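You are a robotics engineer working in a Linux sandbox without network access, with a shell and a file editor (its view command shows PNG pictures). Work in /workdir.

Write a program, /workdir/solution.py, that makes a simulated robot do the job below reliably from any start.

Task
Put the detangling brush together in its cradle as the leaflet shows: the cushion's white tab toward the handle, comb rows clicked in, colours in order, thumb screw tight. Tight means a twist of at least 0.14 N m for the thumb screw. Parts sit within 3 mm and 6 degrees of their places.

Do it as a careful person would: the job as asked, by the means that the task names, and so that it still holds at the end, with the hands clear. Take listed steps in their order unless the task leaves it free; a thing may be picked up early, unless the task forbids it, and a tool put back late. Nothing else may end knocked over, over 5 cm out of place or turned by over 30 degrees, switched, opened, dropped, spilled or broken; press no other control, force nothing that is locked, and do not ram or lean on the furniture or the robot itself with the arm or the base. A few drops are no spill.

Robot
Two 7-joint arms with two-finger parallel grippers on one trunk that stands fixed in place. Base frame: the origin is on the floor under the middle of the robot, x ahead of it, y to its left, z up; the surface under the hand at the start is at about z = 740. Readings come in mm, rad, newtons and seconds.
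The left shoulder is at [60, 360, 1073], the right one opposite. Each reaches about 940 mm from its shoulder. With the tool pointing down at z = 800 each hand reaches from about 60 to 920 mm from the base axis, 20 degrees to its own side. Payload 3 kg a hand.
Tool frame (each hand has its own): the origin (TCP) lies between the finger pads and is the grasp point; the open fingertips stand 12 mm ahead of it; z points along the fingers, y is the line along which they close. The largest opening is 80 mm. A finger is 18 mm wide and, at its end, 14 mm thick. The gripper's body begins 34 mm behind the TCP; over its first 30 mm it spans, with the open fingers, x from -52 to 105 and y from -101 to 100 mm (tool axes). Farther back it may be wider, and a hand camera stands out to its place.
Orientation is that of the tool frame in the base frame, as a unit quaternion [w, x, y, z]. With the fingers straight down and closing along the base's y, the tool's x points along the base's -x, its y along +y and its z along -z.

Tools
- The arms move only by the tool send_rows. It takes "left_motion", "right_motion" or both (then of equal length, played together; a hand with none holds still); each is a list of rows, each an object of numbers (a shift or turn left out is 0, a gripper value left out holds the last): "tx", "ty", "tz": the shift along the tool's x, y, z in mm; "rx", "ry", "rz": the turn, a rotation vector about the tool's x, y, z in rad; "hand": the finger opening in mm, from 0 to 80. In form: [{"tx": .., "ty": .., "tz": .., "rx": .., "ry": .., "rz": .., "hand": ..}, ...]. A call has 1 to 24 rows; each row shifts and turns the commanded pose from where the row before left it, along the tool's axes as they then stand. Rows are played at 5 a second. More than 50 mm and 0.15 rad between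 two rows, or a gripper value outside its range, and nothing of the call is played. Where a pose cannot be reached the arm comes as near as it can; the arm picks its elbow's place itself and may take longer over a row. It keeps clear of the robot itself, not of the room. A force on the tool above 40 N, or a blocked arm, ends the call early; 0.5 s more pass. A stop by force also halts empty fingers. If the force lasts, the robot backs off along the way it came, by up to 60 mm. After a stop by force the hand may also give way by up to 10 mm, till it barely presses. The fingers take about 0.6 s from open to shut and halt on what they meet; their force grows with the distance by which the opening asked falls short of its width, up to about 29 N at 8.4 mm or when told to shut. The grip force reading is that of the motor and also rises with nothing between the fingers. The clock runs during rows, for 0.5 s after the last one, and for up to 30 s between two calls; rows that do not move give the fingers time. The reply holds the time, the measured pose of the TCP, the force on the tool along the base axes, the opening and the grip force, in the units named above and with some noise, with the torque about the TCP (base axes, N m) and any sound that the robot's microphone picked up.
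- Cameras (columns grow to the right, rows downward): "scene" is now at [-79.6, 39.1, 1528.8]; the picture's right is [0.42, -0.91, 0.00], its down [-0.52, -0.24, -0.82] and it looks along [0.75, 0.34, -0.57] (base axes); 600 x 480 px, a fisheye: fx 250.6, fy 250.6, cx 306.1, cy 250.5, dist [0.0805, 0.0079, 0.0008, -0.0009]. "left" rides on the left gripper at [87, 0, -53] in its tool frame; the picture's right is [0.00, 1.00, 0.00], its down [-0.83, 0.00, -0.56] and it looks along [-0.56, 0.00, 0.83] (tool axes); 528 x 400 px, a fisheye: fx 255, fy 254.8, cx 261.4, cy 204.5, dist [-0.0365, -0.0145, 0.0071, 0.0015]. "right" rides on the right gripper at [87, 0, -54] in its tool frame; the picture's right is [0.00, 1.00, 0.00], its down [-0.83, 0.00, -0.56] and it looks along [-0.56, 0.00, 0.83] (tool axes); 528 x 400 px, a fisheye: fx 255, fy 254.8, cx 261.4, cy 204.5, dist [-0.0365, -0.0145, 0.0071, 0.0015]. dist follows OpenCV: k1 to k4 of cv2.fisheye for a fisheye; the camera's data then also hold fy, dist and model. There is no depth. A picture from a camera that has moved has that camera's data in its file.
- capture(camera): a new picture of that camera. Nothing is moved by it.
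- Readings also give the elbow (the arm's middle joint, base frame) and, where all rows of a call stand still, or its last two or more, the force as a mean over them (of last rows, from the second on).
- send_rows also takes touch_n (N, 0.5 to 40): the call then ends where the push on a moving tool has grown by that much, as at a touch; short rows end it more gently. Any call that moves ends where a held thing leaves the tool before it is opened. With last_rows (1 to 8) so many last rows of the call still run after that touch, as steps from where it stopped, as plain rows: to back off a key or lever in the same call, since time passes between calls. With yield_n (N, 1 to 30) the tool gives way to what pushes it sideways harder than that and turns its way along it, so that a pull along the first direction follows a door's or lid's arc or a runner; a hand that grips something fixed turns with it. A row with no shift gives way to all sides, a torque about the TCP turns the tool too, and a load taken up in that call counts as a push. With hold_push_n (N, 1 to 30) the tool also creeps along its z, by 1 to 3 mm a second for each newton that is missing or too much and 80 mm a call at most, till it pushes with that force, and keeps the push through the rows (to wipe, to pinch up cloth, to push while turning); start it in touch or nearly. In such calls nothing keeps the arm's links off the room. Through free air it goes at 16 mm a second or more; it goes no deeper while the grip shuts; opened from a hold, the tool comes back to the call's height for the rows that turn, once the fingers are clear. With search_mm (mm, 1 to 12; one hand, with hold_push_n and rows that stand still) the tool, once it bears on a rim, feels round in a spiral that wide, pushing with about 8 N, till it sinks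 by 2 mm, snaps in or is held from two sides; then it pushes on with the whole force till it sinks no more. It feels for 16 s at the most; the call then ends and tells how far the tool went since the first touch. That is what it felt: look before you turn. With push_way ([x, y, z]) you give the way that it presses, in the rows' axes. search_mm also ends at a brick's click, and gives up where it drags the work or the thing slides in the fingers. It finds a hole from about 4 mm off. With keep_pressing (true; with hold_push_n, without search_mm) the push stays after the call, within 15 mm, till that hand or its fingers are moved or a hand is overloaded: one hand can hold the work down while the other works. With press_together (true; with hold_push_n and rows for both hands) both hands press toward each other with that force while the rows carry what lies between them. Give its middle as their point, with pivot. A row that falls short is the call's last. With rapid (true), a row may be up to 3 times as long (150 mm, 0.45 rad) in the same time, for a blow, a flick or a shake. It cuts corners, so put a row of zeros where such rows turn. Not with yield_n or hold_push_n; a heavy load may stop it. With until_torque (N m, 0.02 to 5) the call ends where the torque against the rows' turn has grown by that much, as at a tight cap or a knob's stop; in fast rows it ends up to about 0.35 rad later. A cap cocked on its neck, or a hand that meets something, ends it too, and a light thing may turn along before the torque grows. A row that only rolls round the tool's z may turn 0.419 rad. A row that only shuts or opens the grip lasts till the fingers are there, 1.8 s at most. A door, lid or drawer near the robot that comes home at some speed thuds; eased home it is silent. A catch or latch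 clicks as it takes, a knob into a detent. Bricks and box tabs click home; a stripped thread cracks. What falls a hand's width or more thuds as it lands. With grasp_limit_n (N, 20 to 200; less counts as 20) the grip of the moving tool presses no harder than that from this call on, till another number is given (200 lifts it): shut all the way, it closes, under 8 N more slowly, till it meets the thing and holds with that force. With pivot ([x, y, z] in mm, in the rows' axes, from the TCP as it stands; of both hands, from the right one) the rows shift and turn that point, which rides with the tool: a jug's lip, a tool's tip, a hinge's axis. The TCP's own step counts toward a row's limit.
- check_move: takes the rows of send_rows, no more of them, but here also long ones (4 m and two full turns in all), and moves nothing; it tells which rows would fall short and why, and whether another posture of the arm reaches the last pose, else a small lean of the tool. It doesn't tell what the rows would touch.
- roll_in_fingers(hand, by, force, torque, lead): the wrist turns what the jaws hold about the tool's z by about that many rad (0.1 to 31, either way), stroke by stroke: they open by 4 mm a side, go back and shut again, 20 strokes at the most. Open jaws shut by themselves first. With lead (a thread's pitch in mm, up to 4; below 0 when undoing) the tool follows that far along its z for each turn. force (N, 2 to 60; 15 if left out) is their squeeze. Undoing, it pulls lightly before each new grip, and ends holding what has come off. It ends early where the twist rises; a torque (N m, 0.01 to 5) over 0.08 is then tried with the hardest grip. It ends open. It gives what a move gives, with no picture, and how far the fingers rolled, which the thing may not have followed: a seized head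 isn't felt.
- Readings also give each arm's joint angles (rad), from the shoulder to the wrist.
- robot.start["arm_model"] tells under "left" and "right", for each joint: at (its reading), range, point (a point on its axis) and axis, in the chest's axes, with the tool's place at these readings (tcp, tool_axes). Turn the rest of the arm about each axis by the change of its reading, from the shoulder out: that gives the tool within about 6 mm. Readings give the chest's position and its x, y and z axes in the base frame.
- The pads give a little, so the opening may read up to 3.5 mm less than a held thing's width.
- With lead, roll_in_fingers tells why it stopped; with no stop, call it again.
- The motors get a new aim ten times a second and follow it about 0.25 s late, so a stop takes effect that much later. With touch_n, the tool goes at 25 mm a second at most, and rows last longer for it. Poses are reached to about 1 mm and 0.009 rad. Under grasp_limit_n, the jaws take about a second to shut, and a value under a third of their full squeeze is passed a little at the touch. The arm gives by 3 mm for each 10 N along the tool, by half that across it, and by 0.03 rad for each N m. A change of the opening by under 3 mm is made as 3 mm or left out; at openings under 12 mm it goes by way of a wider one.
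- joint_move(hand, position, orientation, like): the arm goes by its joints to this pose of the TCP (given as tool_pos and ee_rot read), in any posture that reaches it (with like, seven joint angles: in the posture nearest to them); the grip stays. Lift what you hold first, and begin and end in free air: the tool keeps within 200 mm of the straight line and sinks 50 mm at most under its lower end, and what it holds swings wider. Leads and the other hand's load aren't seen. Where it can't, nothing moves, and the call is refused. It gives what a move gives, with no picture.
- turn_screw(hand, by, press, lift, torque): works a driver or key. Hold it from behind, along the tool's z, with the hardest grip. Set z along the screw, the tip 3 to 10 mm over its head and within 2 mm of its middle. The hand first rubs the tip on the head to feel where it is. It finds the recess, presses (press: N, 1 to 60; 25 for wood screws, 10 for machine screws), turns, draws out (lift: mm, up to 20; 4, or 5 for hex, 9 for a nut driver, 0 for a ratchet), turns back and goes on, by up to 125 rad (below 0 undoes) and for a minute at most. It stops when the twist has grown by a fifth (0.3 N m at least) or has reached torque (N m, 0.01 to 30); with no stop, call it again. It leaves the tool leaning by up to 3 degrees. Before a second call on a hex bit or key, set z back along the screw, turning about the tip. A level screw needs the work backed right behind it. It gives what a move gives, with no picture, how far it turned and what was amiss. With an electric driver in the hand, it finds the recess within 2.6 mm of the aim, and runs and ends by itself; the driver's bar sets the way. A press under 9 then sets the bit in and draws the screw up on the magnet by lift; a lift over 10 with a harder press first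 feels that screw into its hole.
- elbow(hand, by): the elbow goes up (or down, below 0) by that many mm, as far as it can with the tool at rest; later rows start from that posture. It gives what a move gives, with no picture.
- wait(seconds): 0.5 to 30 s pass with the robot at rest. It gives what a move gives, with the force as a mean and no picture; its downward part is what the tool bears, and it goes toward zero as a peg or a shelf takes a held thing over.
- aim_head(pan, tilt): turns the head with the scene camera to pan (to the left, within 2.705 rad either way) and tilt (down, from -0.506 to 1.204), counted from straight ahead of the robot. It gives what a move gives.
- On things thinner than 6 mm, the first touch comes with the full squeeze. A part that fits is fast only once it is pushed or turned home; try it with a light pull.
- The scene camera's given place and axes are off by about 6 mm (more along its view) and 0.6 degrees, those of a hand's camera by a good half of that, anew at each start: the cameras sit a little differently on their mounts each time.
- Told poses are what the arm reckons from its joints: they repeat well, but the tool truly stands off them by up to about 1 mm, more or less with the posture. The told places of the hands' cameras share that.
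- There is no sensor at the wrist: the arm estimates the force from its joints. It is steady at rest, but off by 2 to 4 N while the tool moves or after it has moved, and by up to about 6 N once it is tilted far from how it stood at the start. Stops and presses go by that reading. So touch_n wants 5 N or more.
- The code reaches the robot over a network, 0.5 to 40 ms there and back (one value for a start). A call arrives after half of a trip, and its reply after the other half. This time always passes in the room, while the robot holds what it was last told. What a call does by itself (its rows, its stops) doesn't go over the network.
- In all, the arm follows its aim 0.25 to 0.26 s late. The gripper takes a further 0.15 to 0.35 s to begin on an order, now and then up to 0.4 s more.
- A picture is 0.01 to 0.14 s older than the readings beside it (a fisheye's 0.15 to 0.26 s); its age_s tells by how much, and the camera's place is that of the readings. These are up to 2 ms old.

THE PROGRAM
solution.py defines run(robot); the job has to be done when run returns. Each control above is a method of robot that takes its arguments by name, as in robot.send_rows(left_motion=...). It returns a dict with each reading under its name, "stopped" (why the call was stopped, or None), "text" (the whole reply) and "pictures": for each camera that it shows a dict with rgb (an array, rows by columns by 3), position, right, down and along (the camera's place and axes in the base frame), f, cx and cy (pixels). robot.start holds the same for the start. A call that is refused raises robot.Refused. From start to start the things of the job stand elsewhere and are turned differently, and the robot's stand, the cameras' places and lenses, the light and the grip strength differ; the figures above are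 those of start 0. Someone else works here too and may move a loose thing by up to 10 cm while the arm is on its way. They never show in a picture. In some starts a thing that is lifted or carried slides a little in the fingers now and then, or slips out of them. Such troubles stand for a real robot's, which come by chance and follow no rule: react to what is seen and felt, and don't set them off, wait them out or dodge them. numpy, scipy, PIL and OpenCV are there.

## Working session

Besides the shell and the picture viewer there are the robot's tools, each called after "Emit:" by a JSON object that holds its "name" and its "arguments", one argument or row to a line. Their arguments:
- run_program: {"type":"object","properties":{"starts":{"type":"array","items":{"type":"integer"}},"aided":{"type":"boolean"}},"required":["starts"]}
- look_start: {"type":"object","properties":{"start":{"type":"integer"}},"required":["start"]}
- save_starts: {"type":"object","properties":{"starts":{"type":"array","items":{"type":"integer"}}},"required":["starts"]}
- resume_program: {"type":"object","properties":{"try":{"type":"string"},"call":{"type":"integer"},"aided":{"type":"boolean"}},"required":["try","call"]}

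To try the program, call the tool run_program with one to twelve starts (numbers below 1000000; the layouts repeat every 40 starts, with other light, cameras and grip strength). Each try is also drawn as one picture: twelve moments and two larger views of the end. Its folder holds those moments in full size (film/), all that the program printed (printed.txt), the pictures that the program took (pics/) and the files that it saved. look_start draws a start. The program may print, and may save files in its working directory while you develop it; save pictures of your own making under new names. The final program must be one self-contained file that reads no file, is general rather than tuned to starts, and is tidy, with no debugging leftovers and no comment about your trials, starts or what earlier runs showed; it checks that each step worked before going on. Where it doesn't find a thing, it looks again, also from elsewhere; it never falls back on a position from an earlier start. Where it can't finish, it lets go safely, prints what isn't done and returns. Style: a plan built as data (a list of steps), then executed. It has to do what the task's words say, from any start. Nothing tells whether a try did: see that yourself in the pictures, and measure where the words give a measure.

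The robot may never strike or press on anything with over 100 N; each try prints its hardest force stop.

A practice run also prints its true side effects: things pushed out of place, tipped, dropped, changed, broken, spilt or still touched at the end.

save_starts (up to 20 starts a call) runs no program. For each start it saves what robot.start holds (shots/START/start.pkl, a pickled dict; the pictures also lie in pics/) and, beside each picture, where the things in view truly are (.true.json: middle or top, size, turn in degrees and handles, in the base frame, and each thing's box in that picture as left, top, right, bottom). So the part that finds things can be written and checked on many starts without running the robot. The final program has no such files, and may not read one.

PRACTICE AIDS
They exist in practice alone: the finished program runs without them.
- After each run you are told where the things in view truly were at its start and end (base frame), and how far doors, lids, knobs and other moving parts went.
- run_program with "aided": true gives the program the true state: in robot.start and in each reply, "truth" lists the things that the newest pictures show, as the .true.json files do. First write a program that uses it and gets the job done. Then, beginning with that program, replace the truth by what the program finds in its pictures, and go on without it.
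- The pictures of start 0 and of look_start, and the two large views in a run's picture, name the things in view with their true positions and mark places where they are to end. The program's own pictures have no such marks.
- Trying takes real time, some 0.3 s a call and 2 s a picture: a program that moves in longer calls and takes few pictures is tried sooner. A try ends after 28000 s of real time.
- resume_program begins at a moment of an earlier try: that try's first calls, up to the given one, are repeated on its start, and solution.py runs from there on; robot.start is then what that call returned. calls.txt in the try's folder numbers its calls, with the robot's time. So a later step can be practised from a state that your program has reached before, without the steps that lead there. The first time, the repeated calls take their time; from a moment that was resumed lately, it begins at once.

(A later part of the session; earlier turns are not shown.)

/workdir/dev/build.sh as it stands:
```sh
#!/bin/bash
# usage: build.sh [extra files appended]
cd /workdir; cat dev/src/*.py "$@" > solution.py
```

```bash
cd /workdir; cat dev/stress3.py; echo ------; cat dev/trace.py; echo -----; cat dev/obstest.py; cat /tmp/obs_new.txt
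```

```text
# ======== dev stress: drop parts over the brush ========
_rng = None; _dropped = set()
_insert = Job.insert
def _insert2(j):
    global _rng
    if _rng is None: _rng = np.random.default_rng(int(abs(j.robot.start['right_tool_pos'][0] * 977 + j.arms[0].mount[0] * 1e4)) + STRESS_SEED)
    name = j.held.part.name
    if name not in _dropped and _rng.random() < STRESS.get(name, STRESS['row']):
        _dropped.add(name)
        off = np.array([_rng.uniform(-55, -15) if _rng.random() < 0.7 else _rng.uniform(-15, 50), _rng.uniform(-45, 45), 0])
        j.travel(shifted(j.held.goal @ j.held.grasp, off + UP * _rng.uniform(42, 50)))
        j.arm.grip(j.held.width + 10); j.arm.send(REST * 3); j.arm.move(shifted(j.arm.aim, UP * 20)); j.arm.grip(0)
        raise Stopped(f'DROPPED at {off.round()}')
    _dropped.add(name)
    _insert(j)
Job.insert = _insert2
STRESS_SEED = 0
STRESS = {'cushion': 0.0, 'row': 0.5, 'frame': 0.9, 'thumb screw': 0.9}
------


# ======== dev trace ========
import pickle, traceback, time as _time
_LOG = []
class _Recorder:
    def __init__(s, robot):
        s.robot, s.start, s.Refused, s.n, s.truth, s.t = robot, robot.start, robot.Refused, 0, {}, 0
        s.note(robot.start); _LOG.append(('start', {}, s.slim(robot.start)))
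    def note(s, r):
        for o in r.get('truth') or []: s.truth[o['name']] = o
        s.t = r.get('time_s', s.t)
    def slim(s, r):
        r = dict(r); r['text'] = '\n'.join(l for l in r.get('text', '').split('\n') if not l.startswith('truth'))
        r['pictures'] = {k: {a: b for a, b in v.items() if a != 'rgb'} for k, v in (r.get('pictures') or {}).items()}
        return r
    def __getattr__(s, name):
        def call(**a):
            s.n += 1
            r = getattr(s.robot, name)(**a); s.note(r); _LOG.append((name, a, s.slim(r)))
            extra = [l.replace('the force on the tool changed by as much as was asked','TOUCH').split('; the commanded pose')[0][:200] for l in r.get('text', '').split('\n') if l and not l.startswith(('left_', 'right_', 'time_s', 'chest', 'head pan', 'left joints', 'right joints', 'truth'))]
            if name != 'capture' and (r.get('stopped') or 'heard' in r['text'] or 'hold_push_n' in a or (name == 'roll_in_fingers' and 'rose' in r['text'])):
                h = a.get('hand') or ('left' if 'left_motion' in a else 'right')
                print(f'      #{s.n} {name}', {k: v for k, v in a.items() if 'motion' not in k and k != 'push_way'}, r[h + '_tool_pos'], 'F', r[h + '_contact_force'], 'op', r[h + '_opening'], extra)
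            return r
        return call
_R = None
def _tname(n): return {'cushion': 'brush cushion', 'frame': 'brush frame'}.get(n, n.replace(' row', ' comb row'))
def _err(p):
    t = _R.truth.get(_tname(p.name))
    if p.pose is None: return f'{p.name} LOST' + (f" true {t['centre']}" if t else '')
    return f"{p.name} {p.middle.round(1)} r{p.rest.number}/{p.rest.degrees:.0f} " + (f"ov {p.overlap(p.views[0]) or 0:.2f} sup {p.support(p.views[0]):.2f} nv{len(p.views)}" if p.views else '') + (f" err {(p.middle - t['centre']).round(1)} ttilt {t['tilt']}" if t else '')
def _wrap(cls, name, before=None, after=None):
    f = getattr(cls, name)
    def g(self, *a, **k):
        if before: print(f'#{_R.n} t{_R.t:.0f} {name}', before(self, *a, **k))
        r = f(self, *a, **k)
        if after and after(self, r, *a, **k) != 'ok': print(f'   #{_R.n} {name} ->', after(self, r, *a, **k))
        return r
    setattr(cls, name, g)
    for plan in (PLAN, RECOVERY):
        for i, st in enumerate(plan):
            if st[1] is f: plan[i] = (st[0], g, *st[2:])
_wrap(Job, 'survey', after=lambda j, r: f'table {j.bench.table:.2f} back {j.bench.back.pose[:3,3].round(1)} mounts {[a.mount[:3].round(1) for a in j.arms]}\n     ' + '\n     '.join(_err(p) for p in j.bench.loose()))
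_wrap(Job, 'inspect', after=lambda j, r, p: _err(p))
_wrap(Job, 'seek', before=lambda j, p: p.name, after=lambda j, r, p: _err(p))
_wrap(Job, 'pick', after=lambda j, r, m, w: f'op {j.arm.opening}')
_wrap(Job, 'approach', before=lambda j, m: f"{m.purpose} {m.arm.name} w{m.width} m{m.margin} lean {np.degrees(np.linalg.norm(yaw_and_lean((m.part.pose@m.grasp)[:3,:3])[1])):.0f} {_err(m.part)}", after=lambda j, r, m: 'ok' if r is not None else 'REPLAN ' + _err(m.part))
_sight = Job.sight_seat
def _sight2(j):
    g = j.held.grasp; b = j.bench.back.pose
    try: r = _sight(j)
    except Stopped: print('   sight: slid', pose_step(j.held.grasp @ inverse(g))[:3].round(1)); raise
    d = pose_step(j.held.grasp @ inverse(g))
    seat = j.bench.parts[j.held.part.kind.seat]
    print(f'   #{_R.n} sight: inhand {d[:3].round(2)} {np.degrees(d[3:]).round(1)} back {(j.bench.back.pose[:3,3]-b[:3,3])[:2].round(2)} seat {apply(inverse(j.bench.back.pose), seat.pose[:3,3])[:2].round(2)} home {(r@j.held.grasp)[:3,3].round(1)}')
    return r
Job.sight_seat = _sight2
_wrap(Bench, 'sits', after=lambda b, r, p, v: f'{r} ' + _err(p))
_wrap(Job, 'screw_gap', after=lambda j, r, p: f'{r:.1f} ' + _err(j.bench.parts['thumb screw']))
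_wrap(Job, 'enters', after=lambda j, r, t, p: 'ok' if r else f'{p} z {j.arm.tool[2,3]-t[2,3]:.1f}')
_wrap(Job, 'calibrate', after=lambda j, r, v: f'{r:.2f}')
_wrap(Job, 'tighten', before=lambda j, n: '', after=lambda j, r, n: 'tight')
_wrap(Job, 'lay_back', before=lambda j: f'op {j.arm.opening} held {j.held is not None}')
_wrap(Job, 'check', after=lambda j, r: 'checked')
def _attempt(j, words, action, *a):
    try: action(j, *a)
    except Exception as e:
        print(f'{words}: {e}')
        if not isinstance(e, (Stopped, j.robot.Refused)): print('BUG', traceback.format_exc())
        return False
    return True
Job.attempt = _attempt
_STATE = {}
_look = Arm.look
def _look2(a):
    v = _look(a); j = _JOB[0]; b = j.bench
    _STATE[_R.n] = dict(mount=a.mount.copy(), poses={k: p.pose for k, p in b.parts.items()}, fitted=[k for k, p in b.parts.items() if p.fitted],
        views={k: [getattr(w, 'n', 0) for w in p.views] for k, p in b.parts.items()}, held=j.held and (j.held.part.name, j.held.grasp, j.held.purpose), caller=traceback.extract_stack()[-3].name,
        table=b.table, leaflet=b.leaflet, clutter=b.clutter, large=b.large, wood=b.wood, truth=dict(_R.truth))
    v.n = _R.n
    return v
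Arm.look = _look2
_JOB = [None]
_init = Job.__init__
def _init2(j, r): _init(j, r); _JOB[0] = j
Job.__init__ = _init2
_LINES = []
_print = print
def print(*a, **k): _LINES.append(' '.join(map(str, a)))
_run = run
def run(robot):
    global _R
    np.set_printoptions(suppress=True, linewidth=200)
    _R = _Recorder(robot); t0 = _time.process_time()
    try: _run(_R)
    except Exception: print('CRASH', traceback.format_exc())
    trouble = [l for l in _LINES if not l.startswith(('#', ' ', 'The brush is'))]
    print(f'END calls {_R.n} t {_R.t:.0f} cpu {_time.process_time()-t0:.0f}')
    _print('TIGHT' if any('-> tight' in l for l in _LINES) else 'FAILED', len(trouble), 'troubles')
    if getattr(robot, 'replay', 0) != 1:
        pickle.dump(_LOG, open('log.pkl', 'wb')); pickle.dump(_STATE, open('state.pkl', 'wb')); open('trace.txt', 'w').write('\n'.join(_LINES) + '\n')
-----
"""re-run observe() on logged inspect/approach views; usage: obstest.py RUNGLOB [odd|all] [part]"""
from replay import *
import time
def tname(n): return {'cushion': 'brush cushion', 'frame': 'brush frame'}.get(n, n.replace(' row', ' comb row'))
def cases(d):
    R,S=states(d)
    for n in sorted(S):
        s=S[n]
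        if s['caller'] not in('approach','look_near') or s['held']: continue
        tr=R.log[n][2].get('truth') or []
        r=next(l[2] for l in R.log[n::-1] if 'right_ee_rot' in l[2]); tool=tool_of(r,R.log[n][1]['camera'])
        best=None
        for k,p in s['poses'].items():
            if p is None or k in s['fitted'] or not KIT[k].seat: continue
            m=apply(inverse(tool),apply(p,KIT[k].shape.box.mean(0)))
            dist=np.hypot(m[0],m[1])
            if dist<30 and (best is None or dist<best[0]): best=(dist,k)
        t=best and next((o for o in tr if o['name']==tname(best[1])),None)
        if t: yield R,S,n,best[1],t
def tilt_of(p): return np.degrees(np.arccos(np.clip(p.pose[2,2],-1,1)))
if __name__=='__main__':
    mode=sys.argv[2] if len(sys.argv)>2 else 'odd'; bad=tot=0; merits=[]
    for d in sorted(glob.glob('/workdir/runs/'+sys.argv[1])):
        seen={}
        for R,S,n,k,t in cases(d):
            flatz={'cushion':746,'frame':744,'thumb screw':751}.get(k,744)
            odd=not(t['tilt'] in(0,90,180) and (abs(t['centre'][2]-flatz)<1.5 or t['centre'][2] in(757,754)))
            if len(sys.argv)>3 and sys.argv[3] not in k: continue
            key=(k,tuple(np.round(np.array(t['centre'])/10)))
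            seen[key]=seen.get(key,0)+1
            if mode=='odd' and not odd or seen[key]>4 or mode=='some' and (n%7): continue
            B=bench_at(R,S,n); p=B.parts[k]; v=view_at(R,S,n); t0=time.time(); B.observe(v,p); tot+=1
            if p.pose is None: print(os.path.basename(d),n,k,'LOST',t['centre'],t['tilt']); bad+=1; continue
            e=p.middle-t['centre']; dt=tilt_of(p)-t['tilt']; p.slack=np.zeros(6); m=B.judged(p,p,p.views).merit
            wrong=np.abs(e).max()>2.6 or abs(dt)>7; bad+=wrong
            if len(p.views)>1 and not wrong: merits.append(m)
            if wrong or mode=='odd': print(os.path.basename(d),n,k,'err',e.round(1),'tilt %.0f/%d'%(tilt_of(p),t['tilt']),'z',t['centre'][2],'nv',len(p.views),'merit %.2f'%m,'%.1fs'%(time.time()-t0),'WRONG'*int(wrong))
    print('bad',bad,'of',tot,'merit pct',np.percentile(merits,[2,10,25,50]).round(2) if merits else '')
```

```bash
cd /workdir; cp -r dev/src dev/src_v10; dev/build.sh dev/trace.py dev/stress3.py; ./py -c "import ast;ast.parse(open('/workdir/solution.py').read())"
```

```text
(no output)
```

Emit:
{"name": "run_program", "arguments": {
  "starts": [162,164,168,169,163,165,149,152],
  "aided": true
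}}

```text
start 162: the program ran to its end; ended at 1865 s after 943 calls; force stops 0; side effects: none; picture: runs/040_start162/film.png
truly, at the start (base frame, mm): brush cushion middle [471.0, 32.0, 746.0], turned 148.0 degrees; brush frame middle [647.0, 121.0, 744.0], turned -9.0 degrees; red comb row middle [587.0, -254.0, 744.0], turned 30.0 degrees; orange comb row middle [741.0, -251.0, 744.0], turned -175.0 degrees; yellow comb row middle [773.0, 148.0, 744.0], turned -171.0 degrees; green comb row middle [629.0, 127.0, 747.0], turned -147.0 degrees; blue comb row middle [659.0, -151.0, 744.0], turned -163.0 degrees; thumb screw middle [783.0, 1.0, 751.0], turned -97.0 degrees; thumb nut middle [566.0, -372.0, 747.0], turned -90.0 degrees; brush back middle [591.0, -88.0, 755.0], turned -90.0 degrees; thumb nut middle [626.0, -372.0, 747.0], turned -90.0 degrees; crank middle [723.0, -364.0, 759.0], turned -5.0 degrees; hair towel middle [702.0, 339.0, 761.0], its own corners [[778.0, 415.0, 743.0], [710.0, 358.0, 743.0], [563.0, 393.0, 778.0], [666.0, 216.0, 746.0]], 28% lying open; mill stand middle [631.0, -502.0, 810.0], turned -90.0 degrees; leaflet middle [926.0, -33.0, 873.0], turned -90.0 degrees; bridge bar middle [746.0, -502.0, 745.0], turned -87.0 degrees
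truly, at the end (base frame, mm): brush cushion middle [591.0, -34.0, 763.0], turned -91.0 degrees; brush frame middle [592.0, -44.0, 766.0], turned -91.0 degrees; red comb row middle [592.0, 0.0, 777.0], turned 89.0 degrees; orange comb row middle [592.0, -16.0, 777.0], turned 89.0 degrees; yellow comb row middle [591.0, -32.0, 777.0], turned -93.0 degrees; green comb row middle [591.0, -48.0, 777.0], turned -91.0 degrees; blue comb row middle [591.0, -64.0, 777.0], turned -91.0 degrees; thumb screw middle [591.0, -96.0, 769.0], turned -84.0 degrees; thumb nut middle [566.0, -372.0, 747.0], turned -90.0 degrees; mill stand middle [631.0, -502.0, 810.0], turned -90.0 degrees; thumb nut middle [626.0, -372.0, 747.0], turned -90.0 degrees; coarse sieve middle [566.0, -652.0, 753.0], turned -90.0 degrees
TIGHT 6 troubles

start 164: the program ran to its end; ended at 1887 s after 992 calls; force stops 0; side effects: none; picture: runs/040_start164/film.png
truly, at the start (base frame, mm): brush cushion middle [416.0, -30.0, 746.0], turned -177.0 degrees; brush frame middle [700.0, 158.0, 744.0], turned 2.0 degrees; red comb row middle [724.0, -268.0, 744.0], turned 172.0 degrees; orange comb row middle [623.0, -282.0, 744.0], turned 139.0 degrees; yellow comb row middle [580.0, 102.0, 744.0], turned -17.0 degrees; green comb row middle [737.0, 79.0, 744.0], turned -30.0 degrees; blue comb row middle [454.0, 143.0, 744.0], turned 42.0 degrees; thumb screw middle [777.0, -52.0, 751.0], turned 10.0 degrees; brush back middle [591.0, -88.0, 755.0], turned -90.0 degrees; hair towel middle [701.0, 339.0, 761.0], its own corners [[778.0, 415.0, 743.0], [710.0, 358.0, 743.0], [563.0, 393.0, 778.0], [666.0, 217.0, 746.0]], 28% lying open; thumb nut middle [566.0, -372.0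, 747.0], turned -90.0 degrees; thumb nut middle [626.0, -372.0, 747.0], turned -90.0 degrees; crank middle [723.0, -363.0, 759.0], turned -5.0 degrees; leaflet middle [924.0, -23.0, 873.0], turned -93.0 degrees; mill stand middle [631.0, -502.0, 810.0], turned -90.0 degrees; mini blender base middle [739.0, 547.0, 782.0], turned -90.0 degrees
truly, at the end (base frame, mm): brush cushion middle [592.0, -34.0, 763.0], turned -91.0 degrees; brush frame middle [592.0, -43.0, 766.0], turned -91.0 degrees; red comb row middle [592.0, 1.0, 777.0], turned -90.0 degrees; orange comb row middle [592.0, -15.0, 777.0], turned -91.0 degrees; yellow comb row middle [592.0, -31.0, 777.0], turned 89.0 degrees; green comb row middle [592.0, -47.0, 777.0], turned -91.0 degrees; blue comb row middle [591.0, -63.0, 777.0], turned -90.0 degrees; thumb screw middle [591.0, -95.0, 769.0], turned 169.0 degrees; thumb nut middle [566.0, -372.0, 747.0], turned -90.0 degrees; mill stand middle [631.0, -502.0, 810.0], turned -90.0 degrees; thumb nut middle [626.0, -372.0, 747.0], turned -90.0 degrees; coarse sieve middle [566.0, -652.0, 753.0], turned -90.0 degrees
TIGHT 8 troubles

start 168: the program ran to its end; ended at 1885 s after 1009 calls; force stops 0; side effects: none; picture: runs/040_start168/film.png
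truly, at the start (base frame, mm): brush cushion middle [487.0, 190.0, 746.0], turned -57.0 degrees; brush frame middle [671.0, 211.0, 744.0], turned 146.0 degrees; red comb row middle [797.0, 146.0, 744.0], turned -37.0 degrees; orange comb row middle [542.0, 284.0, 744.0], turned -164.0 degrees; yellow comb row middle [740.0, -158.0, 744.0], turned 124.0 degrees; green comb row middle [557.0, -168.0, 744.0], turned -70.0 degrees; blue comb row middle [665.0, -87.0, 744.0], turned -174.0 degrees; thumb screw middle [758.0, 36.0, 751.0], turned 80.0 degrees; hair towel middle [701.0, 439.0, 761.0], its own corners [[778.0, 515.0, 743.0], [710.0, 458.0, 743.0], [563.0, 493.0, 778.0], [666.0, 317.0, 746.0]], 28% lying open; thumb nut middle [566.0, -272.0, 747.0], turned -90.0 degrees; thumb nut middle [626.0, -272.0, 747.0], turned -90.0 degrees; mill stand middle [631.0, -402.0, 810.0], turned -90.0 degrees; crank middle [723.0, -263.0, 759.0], turned -5.0 degrees; brush back middle [591.0, 12.0, 755.0], turned -90.0 degrees; bridge bar middle [746.0, -402.0, 745.0], turned -87.0 degrees; mini blender base middle [739.0, 647.0, 782.0], turned -90.0 degrees
truly, at the end (base frame, mm): brush cushion middle [592.0, 67.0, 763.0], turned -90.0 degrees; brush frame middle [592.0, 57.0, 766.0], turned -90.0 degrees; red comb row middle [592.0, 101.0, 777.0], turned -91.0 degrees; orange comb row middle [592.0, 85.0, 777.0], turned 90.0 degrees; yellow comb row middle [592.0, 69.0, 777.0], turned -91.0 degrees; green comb row middle [592.0, 53.0, 777.0], turned 89.0 degrees; blue comb row middle [592.0, 37.0, 777.0], turned -90.0 degrees; thumb screw middle [591.0, 5.0, 769.0], turned 31.0 degrees; coarse sieve middle [566.0, -552.0, 753.0], turned -90.0 degrees; mill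 stand middle [631.0, -402.0, 810.0], turned -90.0 degrees; thumb nut middle [566.0, -272.0, 747.0], turned -90.0 degrees; fine sieve middle [656.0, -552.0, 753.0], turned -90.0 degrees; thumb nut middle [626.0, -272.0, 747.0], turned -90.0 degrees
TIGHT 6 troubles

start 169: the program ran to its end; ended at 1399 s after 711 calls; force stops 0; side effects: none; picture: runs/040_start169/film.png
truly, at the start (base frame, mm): brush cushion middle [514.0, 123.0, 746.0], turned 104.0 degrees; brush frame middle [680.0, 107.0, 744.0], turned -20.0 degrees; red comb row middle [768.0, -159.0, 744.0], turned -155.0 degrees; orange comb row middle [786.0, 92.0, 744.0], turned -91.0 degrees; yellow comb row middle [534.0, -95.0, 748.0], turned 157.0 degrees; green comb row middle [772.0, -90.0, 744.0], turned 150.0 degrees; blue comb row middle [657.0, -20.0, 744.0], turned 147.0 degrees; thumb screw middle [780.0, -15.0, 751.0], turned 141.0 degrees; thumb nut middle [566.0, -372.0, 747.0], turned -90.0 degrees; thumb nut middle [626.0, -372.0, 747.0], turned -90.0 degrees; hair towel middle [701.0, 339.0, 761.0], its own corners [[778.0, 415.0, 743.0], [710.0, 358.0, 743.0], [563.0, 393.0, 778.0], [666.0, 217.0, 746.0]], 28% lying open; brush back middle [591.0, -88.0, 755.0], turned -90.0 degrees; crank middle [723.0, -363.0, 759.0], turned -5.0 degrees; mill stand middle [631.0, -502.0, 810.0], turned -90.0 degrees; bridge bar middle [746.0, -502.0, 745.0], turned -87.0 degrees; leaflet middle [928.0, -50.0, 873.0], turned -89.0 degrees
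truly, at the end (base frame, mm): brush cushion middle [592.0, -33.0, 763.0], turned -90.0 degrees; brush frame middle [592.0, -43.0, 766.0], turned -90.0 degrees; red comb row middle [592.0, 1.0, 777.0], turned -90.0 degrees; orange comb row middle [592.0, -15.0, 777.0], turned -90.0 degrees; yellow comb row middle [592.0, -31.0, 777.0], turned -91.0 degrees; green comb row middle [592.0, -47.0, 777.0], turned -90.0 degrees; blue comb row middle [592.0, -63.0, 777.0], turned -91.0 degrees; thumb screw middle [592.0, -95.0, 769.0], turned -10.0 degrees; thumb nut middle [566.0, -372.0, 747.0], turned -90.0 degrees; mill stand middle [631.0, -502.0, 810.0], turned -90.0 degrees; thumb nut middle [626.0, -372.0, 747.0], turned -90.0 degrees; coarse sieve middle [566.0, -652.0, 753.0], turned -90.0 degrees
TIGHT 1 troubles

start 163: the program ran to its end; ended at 1809 s after 958 calls; force stops 0; side effects: none; picture: runs/040_start163/film.png
truly, at the start (base frame, mm): brush cushion middle [671.0, 39.0, 746.0], turned 80.0 degrees; brush frame middle [785.0, 58.0, 744.0], turned 10.0 degrees; red comb row middle [823.0, -224.0, 744.0], turned 123.0 degrees; orange comb row middle [715.0, -323.0, 744.0], turned 87.0 degrees; yellow comb row middle [520.0, 64.0, 744.0], turned 76.0 degrees; green comb row middle [590.0, 90.0, 744.0], turned 129.0 degrees; blue comb row middle [499.0, -30.0, 744.0], turned 104.0 degrees; thumb screw middle [770.0, -144.0, 755.0], turned -102.0 degrees; thumb nut middle [616.0, -422.0, 747.0], turned -90.0 degrees; thumb nut middle [676.0, -422.0, 747.0], turned -90.0 degrees; hair towel middle [752.0, 289.0, 761.0], its own corners [[828.0, 365.0, 743.0], [760.0, 308.0, 743.0], [613.0, 343.0, 778.0], [716.0,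 167.0, 746.0]], 28% lying open; crank middle [773.0, -413.0, 759.0], turned -5.0 degrees; brush back middle [641.0, -138.0, 755.0], turned -90.0 degrees; mill stand middle [681.0, -552.0, 810.0], turned -90.0 degrees; bridge bar middle [796.0, -552.0, 745.0], turned -87.0 degrees
truly, at the end (base frame, mm): brush cushion middle [642.0, -83.0, 763.0], turned -90.0 degrees; brush frame middle [642.0, -93.0, 766.0], turned -90.0 degrees; red comb row middle [642.0, -49.0, 777.0], turned -90.0 degrees; orange comb row middle [642.0, -65.0, 777.0], turned -90.0 degrees; yellow comb row middle [642.0, -81.0, 777.0], turned 90.0 degrees; green comb row middle [642.0, -97.0, 777.0], turned -90.0 degrees; blue comb row middle [642.0, -113.0, 777.0], turned -89.0 degrees; thumb screw middle [641.0, -145.0, 769.0], turned -129.0 degrees; thumb nut middle [616.0, -422.0, 747.0], turned -90.0 degrees; thumb nut middle [676.0, -422.0, 747.0], turned -90.0 degrees
TIGHT 5 troubles

start 165: the program ran to its end; ended at 1894 s after 1219 calls; force stops 0; side effects: brush screw on the floor; picture: runs/040_start165/film.png
truly, at the start (base frame, mm): brush cushion middle [404.0, 174.0, 746.0], turned -143.0 degrees; brush frame middle [678.0, 206.0, 744.0], turned -1.0 degrees; red comb row middle [692.0, -199.0, 744.0], turned 35.0 degrees; orange comb row middle [644.0, 31.0, 748.0], turned -15.0 degrees; yellow comb row middle [740.0, 153.0, 744.0], turned 59.0 degrees; green comb row middle [751.0, -24.0, 747.0], turned 0.0 degrees; blue comb row middle [701.0, 275.0, 744.0], turned 158.0 degrees; thumb screw middle [690.0, -71.0, 751.0], turned -170.0 degrees; brush back middle [591.0, 12.0, 755.0], turned -90.0 degrees; thumb nut middle [566.0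, -272.0, 747.0], turned -90.0 degrees; thumb nut middle [626.0, -272.0, 747.0], turned -90.0 degrees; crank middle [723.0, -264.0, 759.0], turned -5.0 degrees; hair towel middle [702.0, 439.0, 761.0], its own corners [[778.0, 515.0, 743.0], [710.0, 458.0, 743.0], [563.0, 493.0, 778.0], [666.0, 316.0, 746.0]], 28% lying open; mill stand middle [631.0, -402.0, 810.0], turned -90.0 degrees
truly, at the end (base frame, mm): brush cushion middle [592.0, 65.0, 763.0], turned -90.0 degrees; brush frame middle [592.0, 56.0, 766.0], turned -91.0 degrees; red comb row middle [592.0, 100.0, 777.0], turned -91.0 degrees; orange comb row middle [592.0, 84.0, 777.0], turned -88.0 degrees; yellow comb row middle [592.0, 68.0, 777.0], turned -92.0 degrees; green comb row middle [592.0, 52.0, 777.0], turned 90.0 degrees; blue comb row middle [592.0, 36.0, 777.0], turned 90.0 degrees; coarse sieve middle [566.0, -552.0, 753.0], turned -90.0 degrees; mill stand middle [631.0, -402.0, 810.0], turned -90.0 degrees; thumb nut middle [566.0, -272.0, 747.0], turned -90.0 degrees; fine sieve middle [656.0, -552.0, 753.0], turned -90.0 degrees; thumb nut middle [626.0, -272.0, 747.0], turned -90.0 degrees
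FAILED 19 troubles

start 149: the program ran to its end; ended at 1785 s after 959 calls; force stops 0; side effects: none; picture: runs/040_start149/film.png
truly, at the start (base frame, mm): brush cushion middle [477.0, 108.0, 746.0], turned -146.0 degrees; brush frame middle [645.0, 96.0, 744.0], turned 6.0 degrees; red comb row middle [543.0, -236.0, 744.0], turned 23.0 degrees; orange comb row middle [698.0, -244.0, 744.0], turned -165.0 degrees; yellow comb row middle [782.0, -274.0, 744.0], turned 43.0 degrees; green comb row middle [772.0, 138.0, 744.0], turned -62.0 degrees; blue comb row middle [785.0, 29.0, 744.0], turned -7.0 degrees; thumb screw middle [586.0, -321.0, 751.0], turned 33.0 degrees; thumb nut middle [566.0, -372.0, 747.0], turned -90.0 degrees; thumb nut middle [626.0, -372.0, 747.0], turned -90.0 degrees; hair towel middle [701.0, 339.0, 761.0], its own corners [[778.0, 415.0, 743.0], [710.0, 358.0, 743.0], [563.0, 393.0, 778.0], [666.0, 217.0, 746.0]], 28% lying open; mill stand middle [631.0, -502.0, 810.0], turned -90.0 degrees; crank middle [723.0, -363.0, 759.0], turned -5.0 degrees; brush back middle [591.0, -88.0, 755.0], turned -90.0 degrees; bridge bar middle [746.0, -502.0, 745.0], turned -87.0 degrees; leaflet middle [933.0, -32.0, 873.0], turned -90.0 degrees
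truly, at the end (base frame, mm): brush cushion middle [591.0, -35.0, 763.0], turned -90.0 degrees; brush frame middle [591.0, -44.0, 766.0], turned -91.0 degrees; red comb row middle [591.0, 0.0, 777.0], turned -89.0 degrees; orange comb row middle [591.0, -16.0, 777.0], turned 90.0 degrees; yellow comb row middle [591.0, -32.0, 777.0], turned -90.0 degrees; green comb row middle [591.0, -48.0, 777.0], turned -90.0 degrees; blue comb row middle [591.0, -64.0, 777.0], turned -90.0 degrees; thumb screw middle [591.0, -96.0, 769.0], turned 34.0 degrees; thumb nut middle [566.0, -372.0, 747.0], turned -90.0 degrees; mill stand middle [631.0, -502.0, 810.0], turned -90.0 degrees; thumb nut middle [626.0, -372.0, 747.0], turned -90.0 degrees; coarse sieve middle [566.0, -652.0, 753.0], turned -90.0 degrees
TIGHT 7 troubles

start 152: the program ran to its end; ended at 1615 s after 845 calls; force stops 0; side effects: none; picture: runs/040_start152/film.png
truly, at the start (base frame, mm): brush cushion middle [666.0, 62.0, 746.0], turned 172.0 degrees; brush frame middle [806.0, 5.0, 744.0], turned 105.0 degrees; red comb row middle [722.0, -411.0, 744.0], turned -94.0 degrees; orange comb row middle [709.0, -224.0, 744.0], turned -23.0 degrees; yellow comb row middle [556.0, -33.0, 744.0], turned -156.0 degrees; green comb row middle [646.0, -43.0, 747.0], turned 106.0 degrees; blue comb row middle [798.0, -106.0, 747.0], turned 0.0 degrees; thumb screw middle [776.0, -335.0, 751.0], turned -61.0 degrees; thumb nut middle [616.0, -472.0, 747.0], turned -90.0 degrees; thumb nut middle [676.0, -472.0, 747.0], turned -90.0 degrees; brush back middle [641.0, -188.0, 755.0], turned -90.0 degrees; crank middle [773.0, -463.0, 759.0], turned -5.0 degrees; mill stand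 middle [681.0, -602.0, 810.0], turned -90.0 degrees; hair towel middle [752.0, 239.0, 761.0], its own corners [[828.0, 315.0, 743.0], [760.0, 258.0, 743.0], [613.0, 293.0, 778.0], [716.0, 117.0, 746.0]], 28% lying open; bridge bar middle [796.0, -602.0, 745.0], turned -87.0 degrees
truly, at the end (base frame, mm): brush cushion middle [642.0, -133.0, 763.0], turned -90.0 degrees; brush frame middle [643.0, -143.0, 766.0], turned -90.0 degrees; red comb row middle [642.0, -99.0, 777.0], turned -89.0 degrees; orange comb row middle [642.0, -115.0, 777.0], turned -90.0 degrees; yellow comb row middle [642.0, -131.0, 777.0], turned -90.0 degrees; green comb row middle [642.0, -147.0, 777.0], turned -91.0 degrees; blue comb row middle [642.0, -163.0, 777.0], turned 90.0 degrees; thumb screw middle [642.0, -195.0, 769.0], turned 99.0 degrees; thumb nut middle [616.0, -472.0, 747.0], turned -90.0 degrees; thumb nut middle [676.0, -472.0, 747.0], turned -90.0 degrees
TIGHT 5 troubles
```

```bash
cd /workdir; for d in runs/040_*; do echo == $d; grep -v '^[# ]' $d/trace.txt | cut -c1-200; done; grep -l BUG runs/040_*/trace.txt; cat /tmp/obs_new.txt | grep -E 'WRONG|LOST|bad'
```

```text
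== runs/040_start149
click the red comb row in: DROPPED at [-45. -10.   0.]
click the orange comb row in: the held part has slipped out of the fingers
click the orange comb row in: DROPPED at [-47.  34.   0.]
click the yellow comb row in: DROPPED at [-31. -24.   0.]
click the green comb row in: the left arm was stopped: stopped in row 11 (left hand): the held thing left the tool; the commanded pose is now the measured one
lay the frame on: DROPPED at [-31.  -2.   0.]
set the thumb screw in its hole: DROPPED at [-32.   6.   0.]
The brush is together and its screw is tight.
END calls 959 t 1785 cpu 192
== runs/040_start152
click the red comb row in: DROPPED at [-49. -11.   0.]
click the yellow comb row in: the right arm was stopped: stopped in row 2 (right hand): the held thing left the tool; the commanded pose is now the measured one
click the blue comb row in: DROPPED at [-30. -15.   0.]
lay the frame on: DROPPED at [-37. -27.   0.]
set the thumb screw in its hole: DROPPED at [-50. -40.   0.]
The brush is together and its screw is tight.
END calls 845 t 1615 cpu 215
== runs/040_start162
click the red comb row in: DROPPED at [-33.  30.   0.]
click the orange comb row in: DROPPED at [ 3. 26.  0.]
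click the green comb row in: the fingers did not close on the green row as expected
click the green comb row in: DROPPED at [-5.  2.  0.]
lay the frame on: DROPPED at [-21.  37.   0.]
set the thumb screw in its hole: DROPPED at [3. 9. 0.]
The brush is together and its screw is tight.
END calls 943 t 1865 cpu 241
== runs/040_start163
click the red comb row in: DROPPED at [-44.  -1.   0.]
click the yellow comb row in: DROPPED at [-30.  43.   0.]
click the green comb row in: DROPPED at [11. 38.  0.]
click the blue comb row in: DROPPED at [-24.   1.   0.]
lay the frame on: DROPPED at [-45.  38.   0.]
The brush is together and its screw is tight.
END calls 958 t 1809 cpu 215
== runs/040_start164
click the red comb row in: DROPPED at [-49. -13.   0.]
click the orange comb row in: the right arm was stopped: stopped in row 3 (right hand): the held thing left the tool; the commanded pose is now the measured one
click the yellow comb row in: DROPPED at [-25.  44.   0.]
click the blue comb row in: DROPPED at [-46.   3.   0.]
click the blue comb row in: the blue row has slid in the fingers
lay the frame on: DROPPED at [-53.  32.   0.]
lay the frame on: the frame has slid in the fingers
set the thumb screw in its hole: DROPPED at [-39.  32.   0.]
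The brush is together and its screw is tight.
END calls 992 t 1887 cpu 180
== runs/040_start165
click the orange comb row in: the right arm was stopped: stopped in row 1 (right hand): the held thing left the tool; the commanded pose is now the measured one
click the orange comb row in: the right arm was stopped: stopped in row 20 (right hand): the held thing left the tool; the commanded pose is now the measured one
click the yellow comb row in: DROPPED at [-7. 22.  0.]
click the green comb row in: the right arm was stopped: stopped in row 3 (right hand): the force on the tool changed by as much as was asked; the commanded pose now lies on the row's line, as far alon
click the blue comb row in: the left arm was stopped: stopped in row 7 (left hand): the held thing left the tool; the commanded pose is now the measured one
click the blue comb row in: the left arm was stopped: stopped in row 24 (left hand): the held thing left the tool; the commanded pose is now the measured one
click the blue comb row in: the right arm was stopped: stopped in row 9 (right hand): the held thing left the tool; the commanded pose is now the measured one
click the blue comb row in: DROPPED at [-22. -12.   0.]
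lay the frame on: DROPPED at [-54.  20.   0.]
lay the frame on: the right arm was stopped: stopped in row 4 (right hand): the held thing left the tool; the commanded pose is now the measured one
set the thumb screw in its hole: DROPPED at [-23.  41.   0.]
set the thumb screw in its hole: the thumb screw was not seen
set the thumb screw in its hole: the thumb screw was not seen
set the thumb screw in its hole: the thumb screw was not seen
set the thumb screw in its hole: the thumb screw was not seen
set the thumb screw in its hole: the thumb screw was not seen
set the thumb screw in its hole: the thumb screw was not seen
set the thumb screw in its hole: the thumb screw was not seen
Not done: set the thumb screw in its hole; tighten the thumb screw; keep the comb rows clicked in; look the brush over; take the hands away
END calls 1219 t 1894 cpu 275
== runs/040_start168
click the red comb row in: the red row has slid in the fingers
click the orange comb row in: DROPPED at [ 34. -41.   0.]
click the yellow comb row in: DROPPED at [-21.  -2.   0.]
click the green comb row in: DROPPED at [-18. -24.   0.]
lay the frame on: DROPPED at [-27.  22.   0.]
set the thumb screw in its hole: DROPPED at [-51. -14.   0.]
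The brush is together and its screw is tight.
END calls 1009 t 1885 cpu 212
== runs/040_start169
set the thumb screw in its hole: DROPPED at [31. 34.  0.]
The brush is together and its screw is tight.
END calls 711 t 1400 cpu 156
037_start146 427 green row err [ 2.9  3.3 -9.3] tilt 148/18 z 783.0 nv 2 merit 2.12 5.7s WRONG
037_start146 688 thumb screw err [ 1.9 -0.  -3. ] tilt 3/0 z 777.0 nv 2 merit 2.76 4.5s WRONG
037_start148 750 thumb screw err [ 1.6 -0.2 -4. ] tilt 8/0 z 784.0 nv 2 merit 2.67 9.4s WRONG
037_start149 103 cushion err [ 2.2 -0.4  0.5] tilt 26/44 z 759.0 nv 2 merit 2.61 6.1s WRONG
037_start153 109 cushion err [ 22.   -5.7 -21.8] tilt 0/0 z 768.0 nv 1 merit 1.74 7.9s WRONG
037_start153 112 cushion err [ 1.4 -6.   1.5] tilt 5/0 z 768.0 nv 2 merit 1.85 29.5s WRONG
037_start153 115 cushion err [ 2.8 -4.4 -0. ] tilt 180/0 z 768.0 nv 2 merit 2.23 10.0s WRONG
037_start153 118 cushion err [ 2.8 -4.3 -0.1] tilt 180/0 z 768.0 nv 2 merit 1.97 12.6s WRONG
037_start155 565 green row err [ 1.4  3.5 -9. ] tilt 14/0 z 786.0 nv 2 merit 1.82 12.0s WRONG
039_start162 420 green row err [-1.3 -0.3  2.7] tilt 76/75 z 747.0 nv 3 merit 2.55 6.1s WRONG
039_start162 539 green row err [ 339.3 -431.6  -13.2] tilt 90/90 z 758.0 nv 2 merit 1.34 8.0s WRONG
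039_start162 544 green row err [ 337.1 -435.   -13.2] tilt 90/90 z 758.0 nv 3 merit 1.28 13.1s WRONG
039_start162 552 green row err [ 339.2 -429.6  -13.2] tilt 90/90 z 758.0 nv 3 merit 1.34 11.7s WRONG
039_start162 557 green row err [ 333.4 -437.4    1.1] tilt 90/90 z 758.0 nv 3 merit 1.32 8.0s WRONG
039_start163 794 frame err [ 11.6   4.  -26.8] tilt 0/55 z 771.0 nv 1 merit 0.54 0.7s WRONG
039_start166 924 thumb screw err [9.7 1.5 1. ] tilt 77/0 z 762.0 nv 2 merit 2.30 1.7s WRONG
039_start166 927 thumb screw err [5.6 1.4 3.2] tilt 59/0 z 762.0 nv 3 merit 2.22 2.0s WRONG
039_start166 931 thumb screw err [5.  0.1 2.5] tilt 47/0 z 762.0 nv 3 merit 2.33 1.7s WRONG
039_start167 669 thumb screw err [1.  0.3 1.1] tilt 10/0 z 770.0 nv 2 merit 2.52 3.7s WRONG
039_start168 1052 frame err [ 3.5 -0.9 -0.4] tilt 53/50 z 776.0 nv 1 merit 0.76 1.2s WRONG
039_start168 1174 thumb screw err [ 5.9  9.  -0.5] tilt 71/0 z 762.0 nv 2 merit 2.27 2.0s WRONG
039_start168 1177 thumb screw err [3.7 6.6 4. ] tilt 67/0 z 762.0 nv 3 merit 2.49 2.3s WRONG
039_start168 1180 thumb screw err [1.3 8.9 3.5] tilt 72/0 z 762.0 nv 3 merit 2.49 2.3s WRONG
039_start168 1183 thumb screw err [0.9 8.4 4.2] tilt 71/0 z 762.0 nv 3 merit 2.36 2.3s WRONG
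bad 24 of 196 merit pct [1.99 2.18 2.33 2.53]
```

```bash
cd /workdir; dev/build.sh; cp solution.py dev/final_c.py; ./py -c "import ast;ast.parse(open('/workdir/solution.py').read())"; awk 'length>120' solution.py | wc -l; grep -nE 'open\(|pickle|truth|print\(' solution.py; wc -l solution.py
```

```text
0
1799:            print(f'{words}: {trouble}')
1832:            print('Not done: ' + '; '.join(words for words, *_ in PLAN[number:]))
1834:    print('The brush is together and its screw is tight.')
1834 solution.py
```

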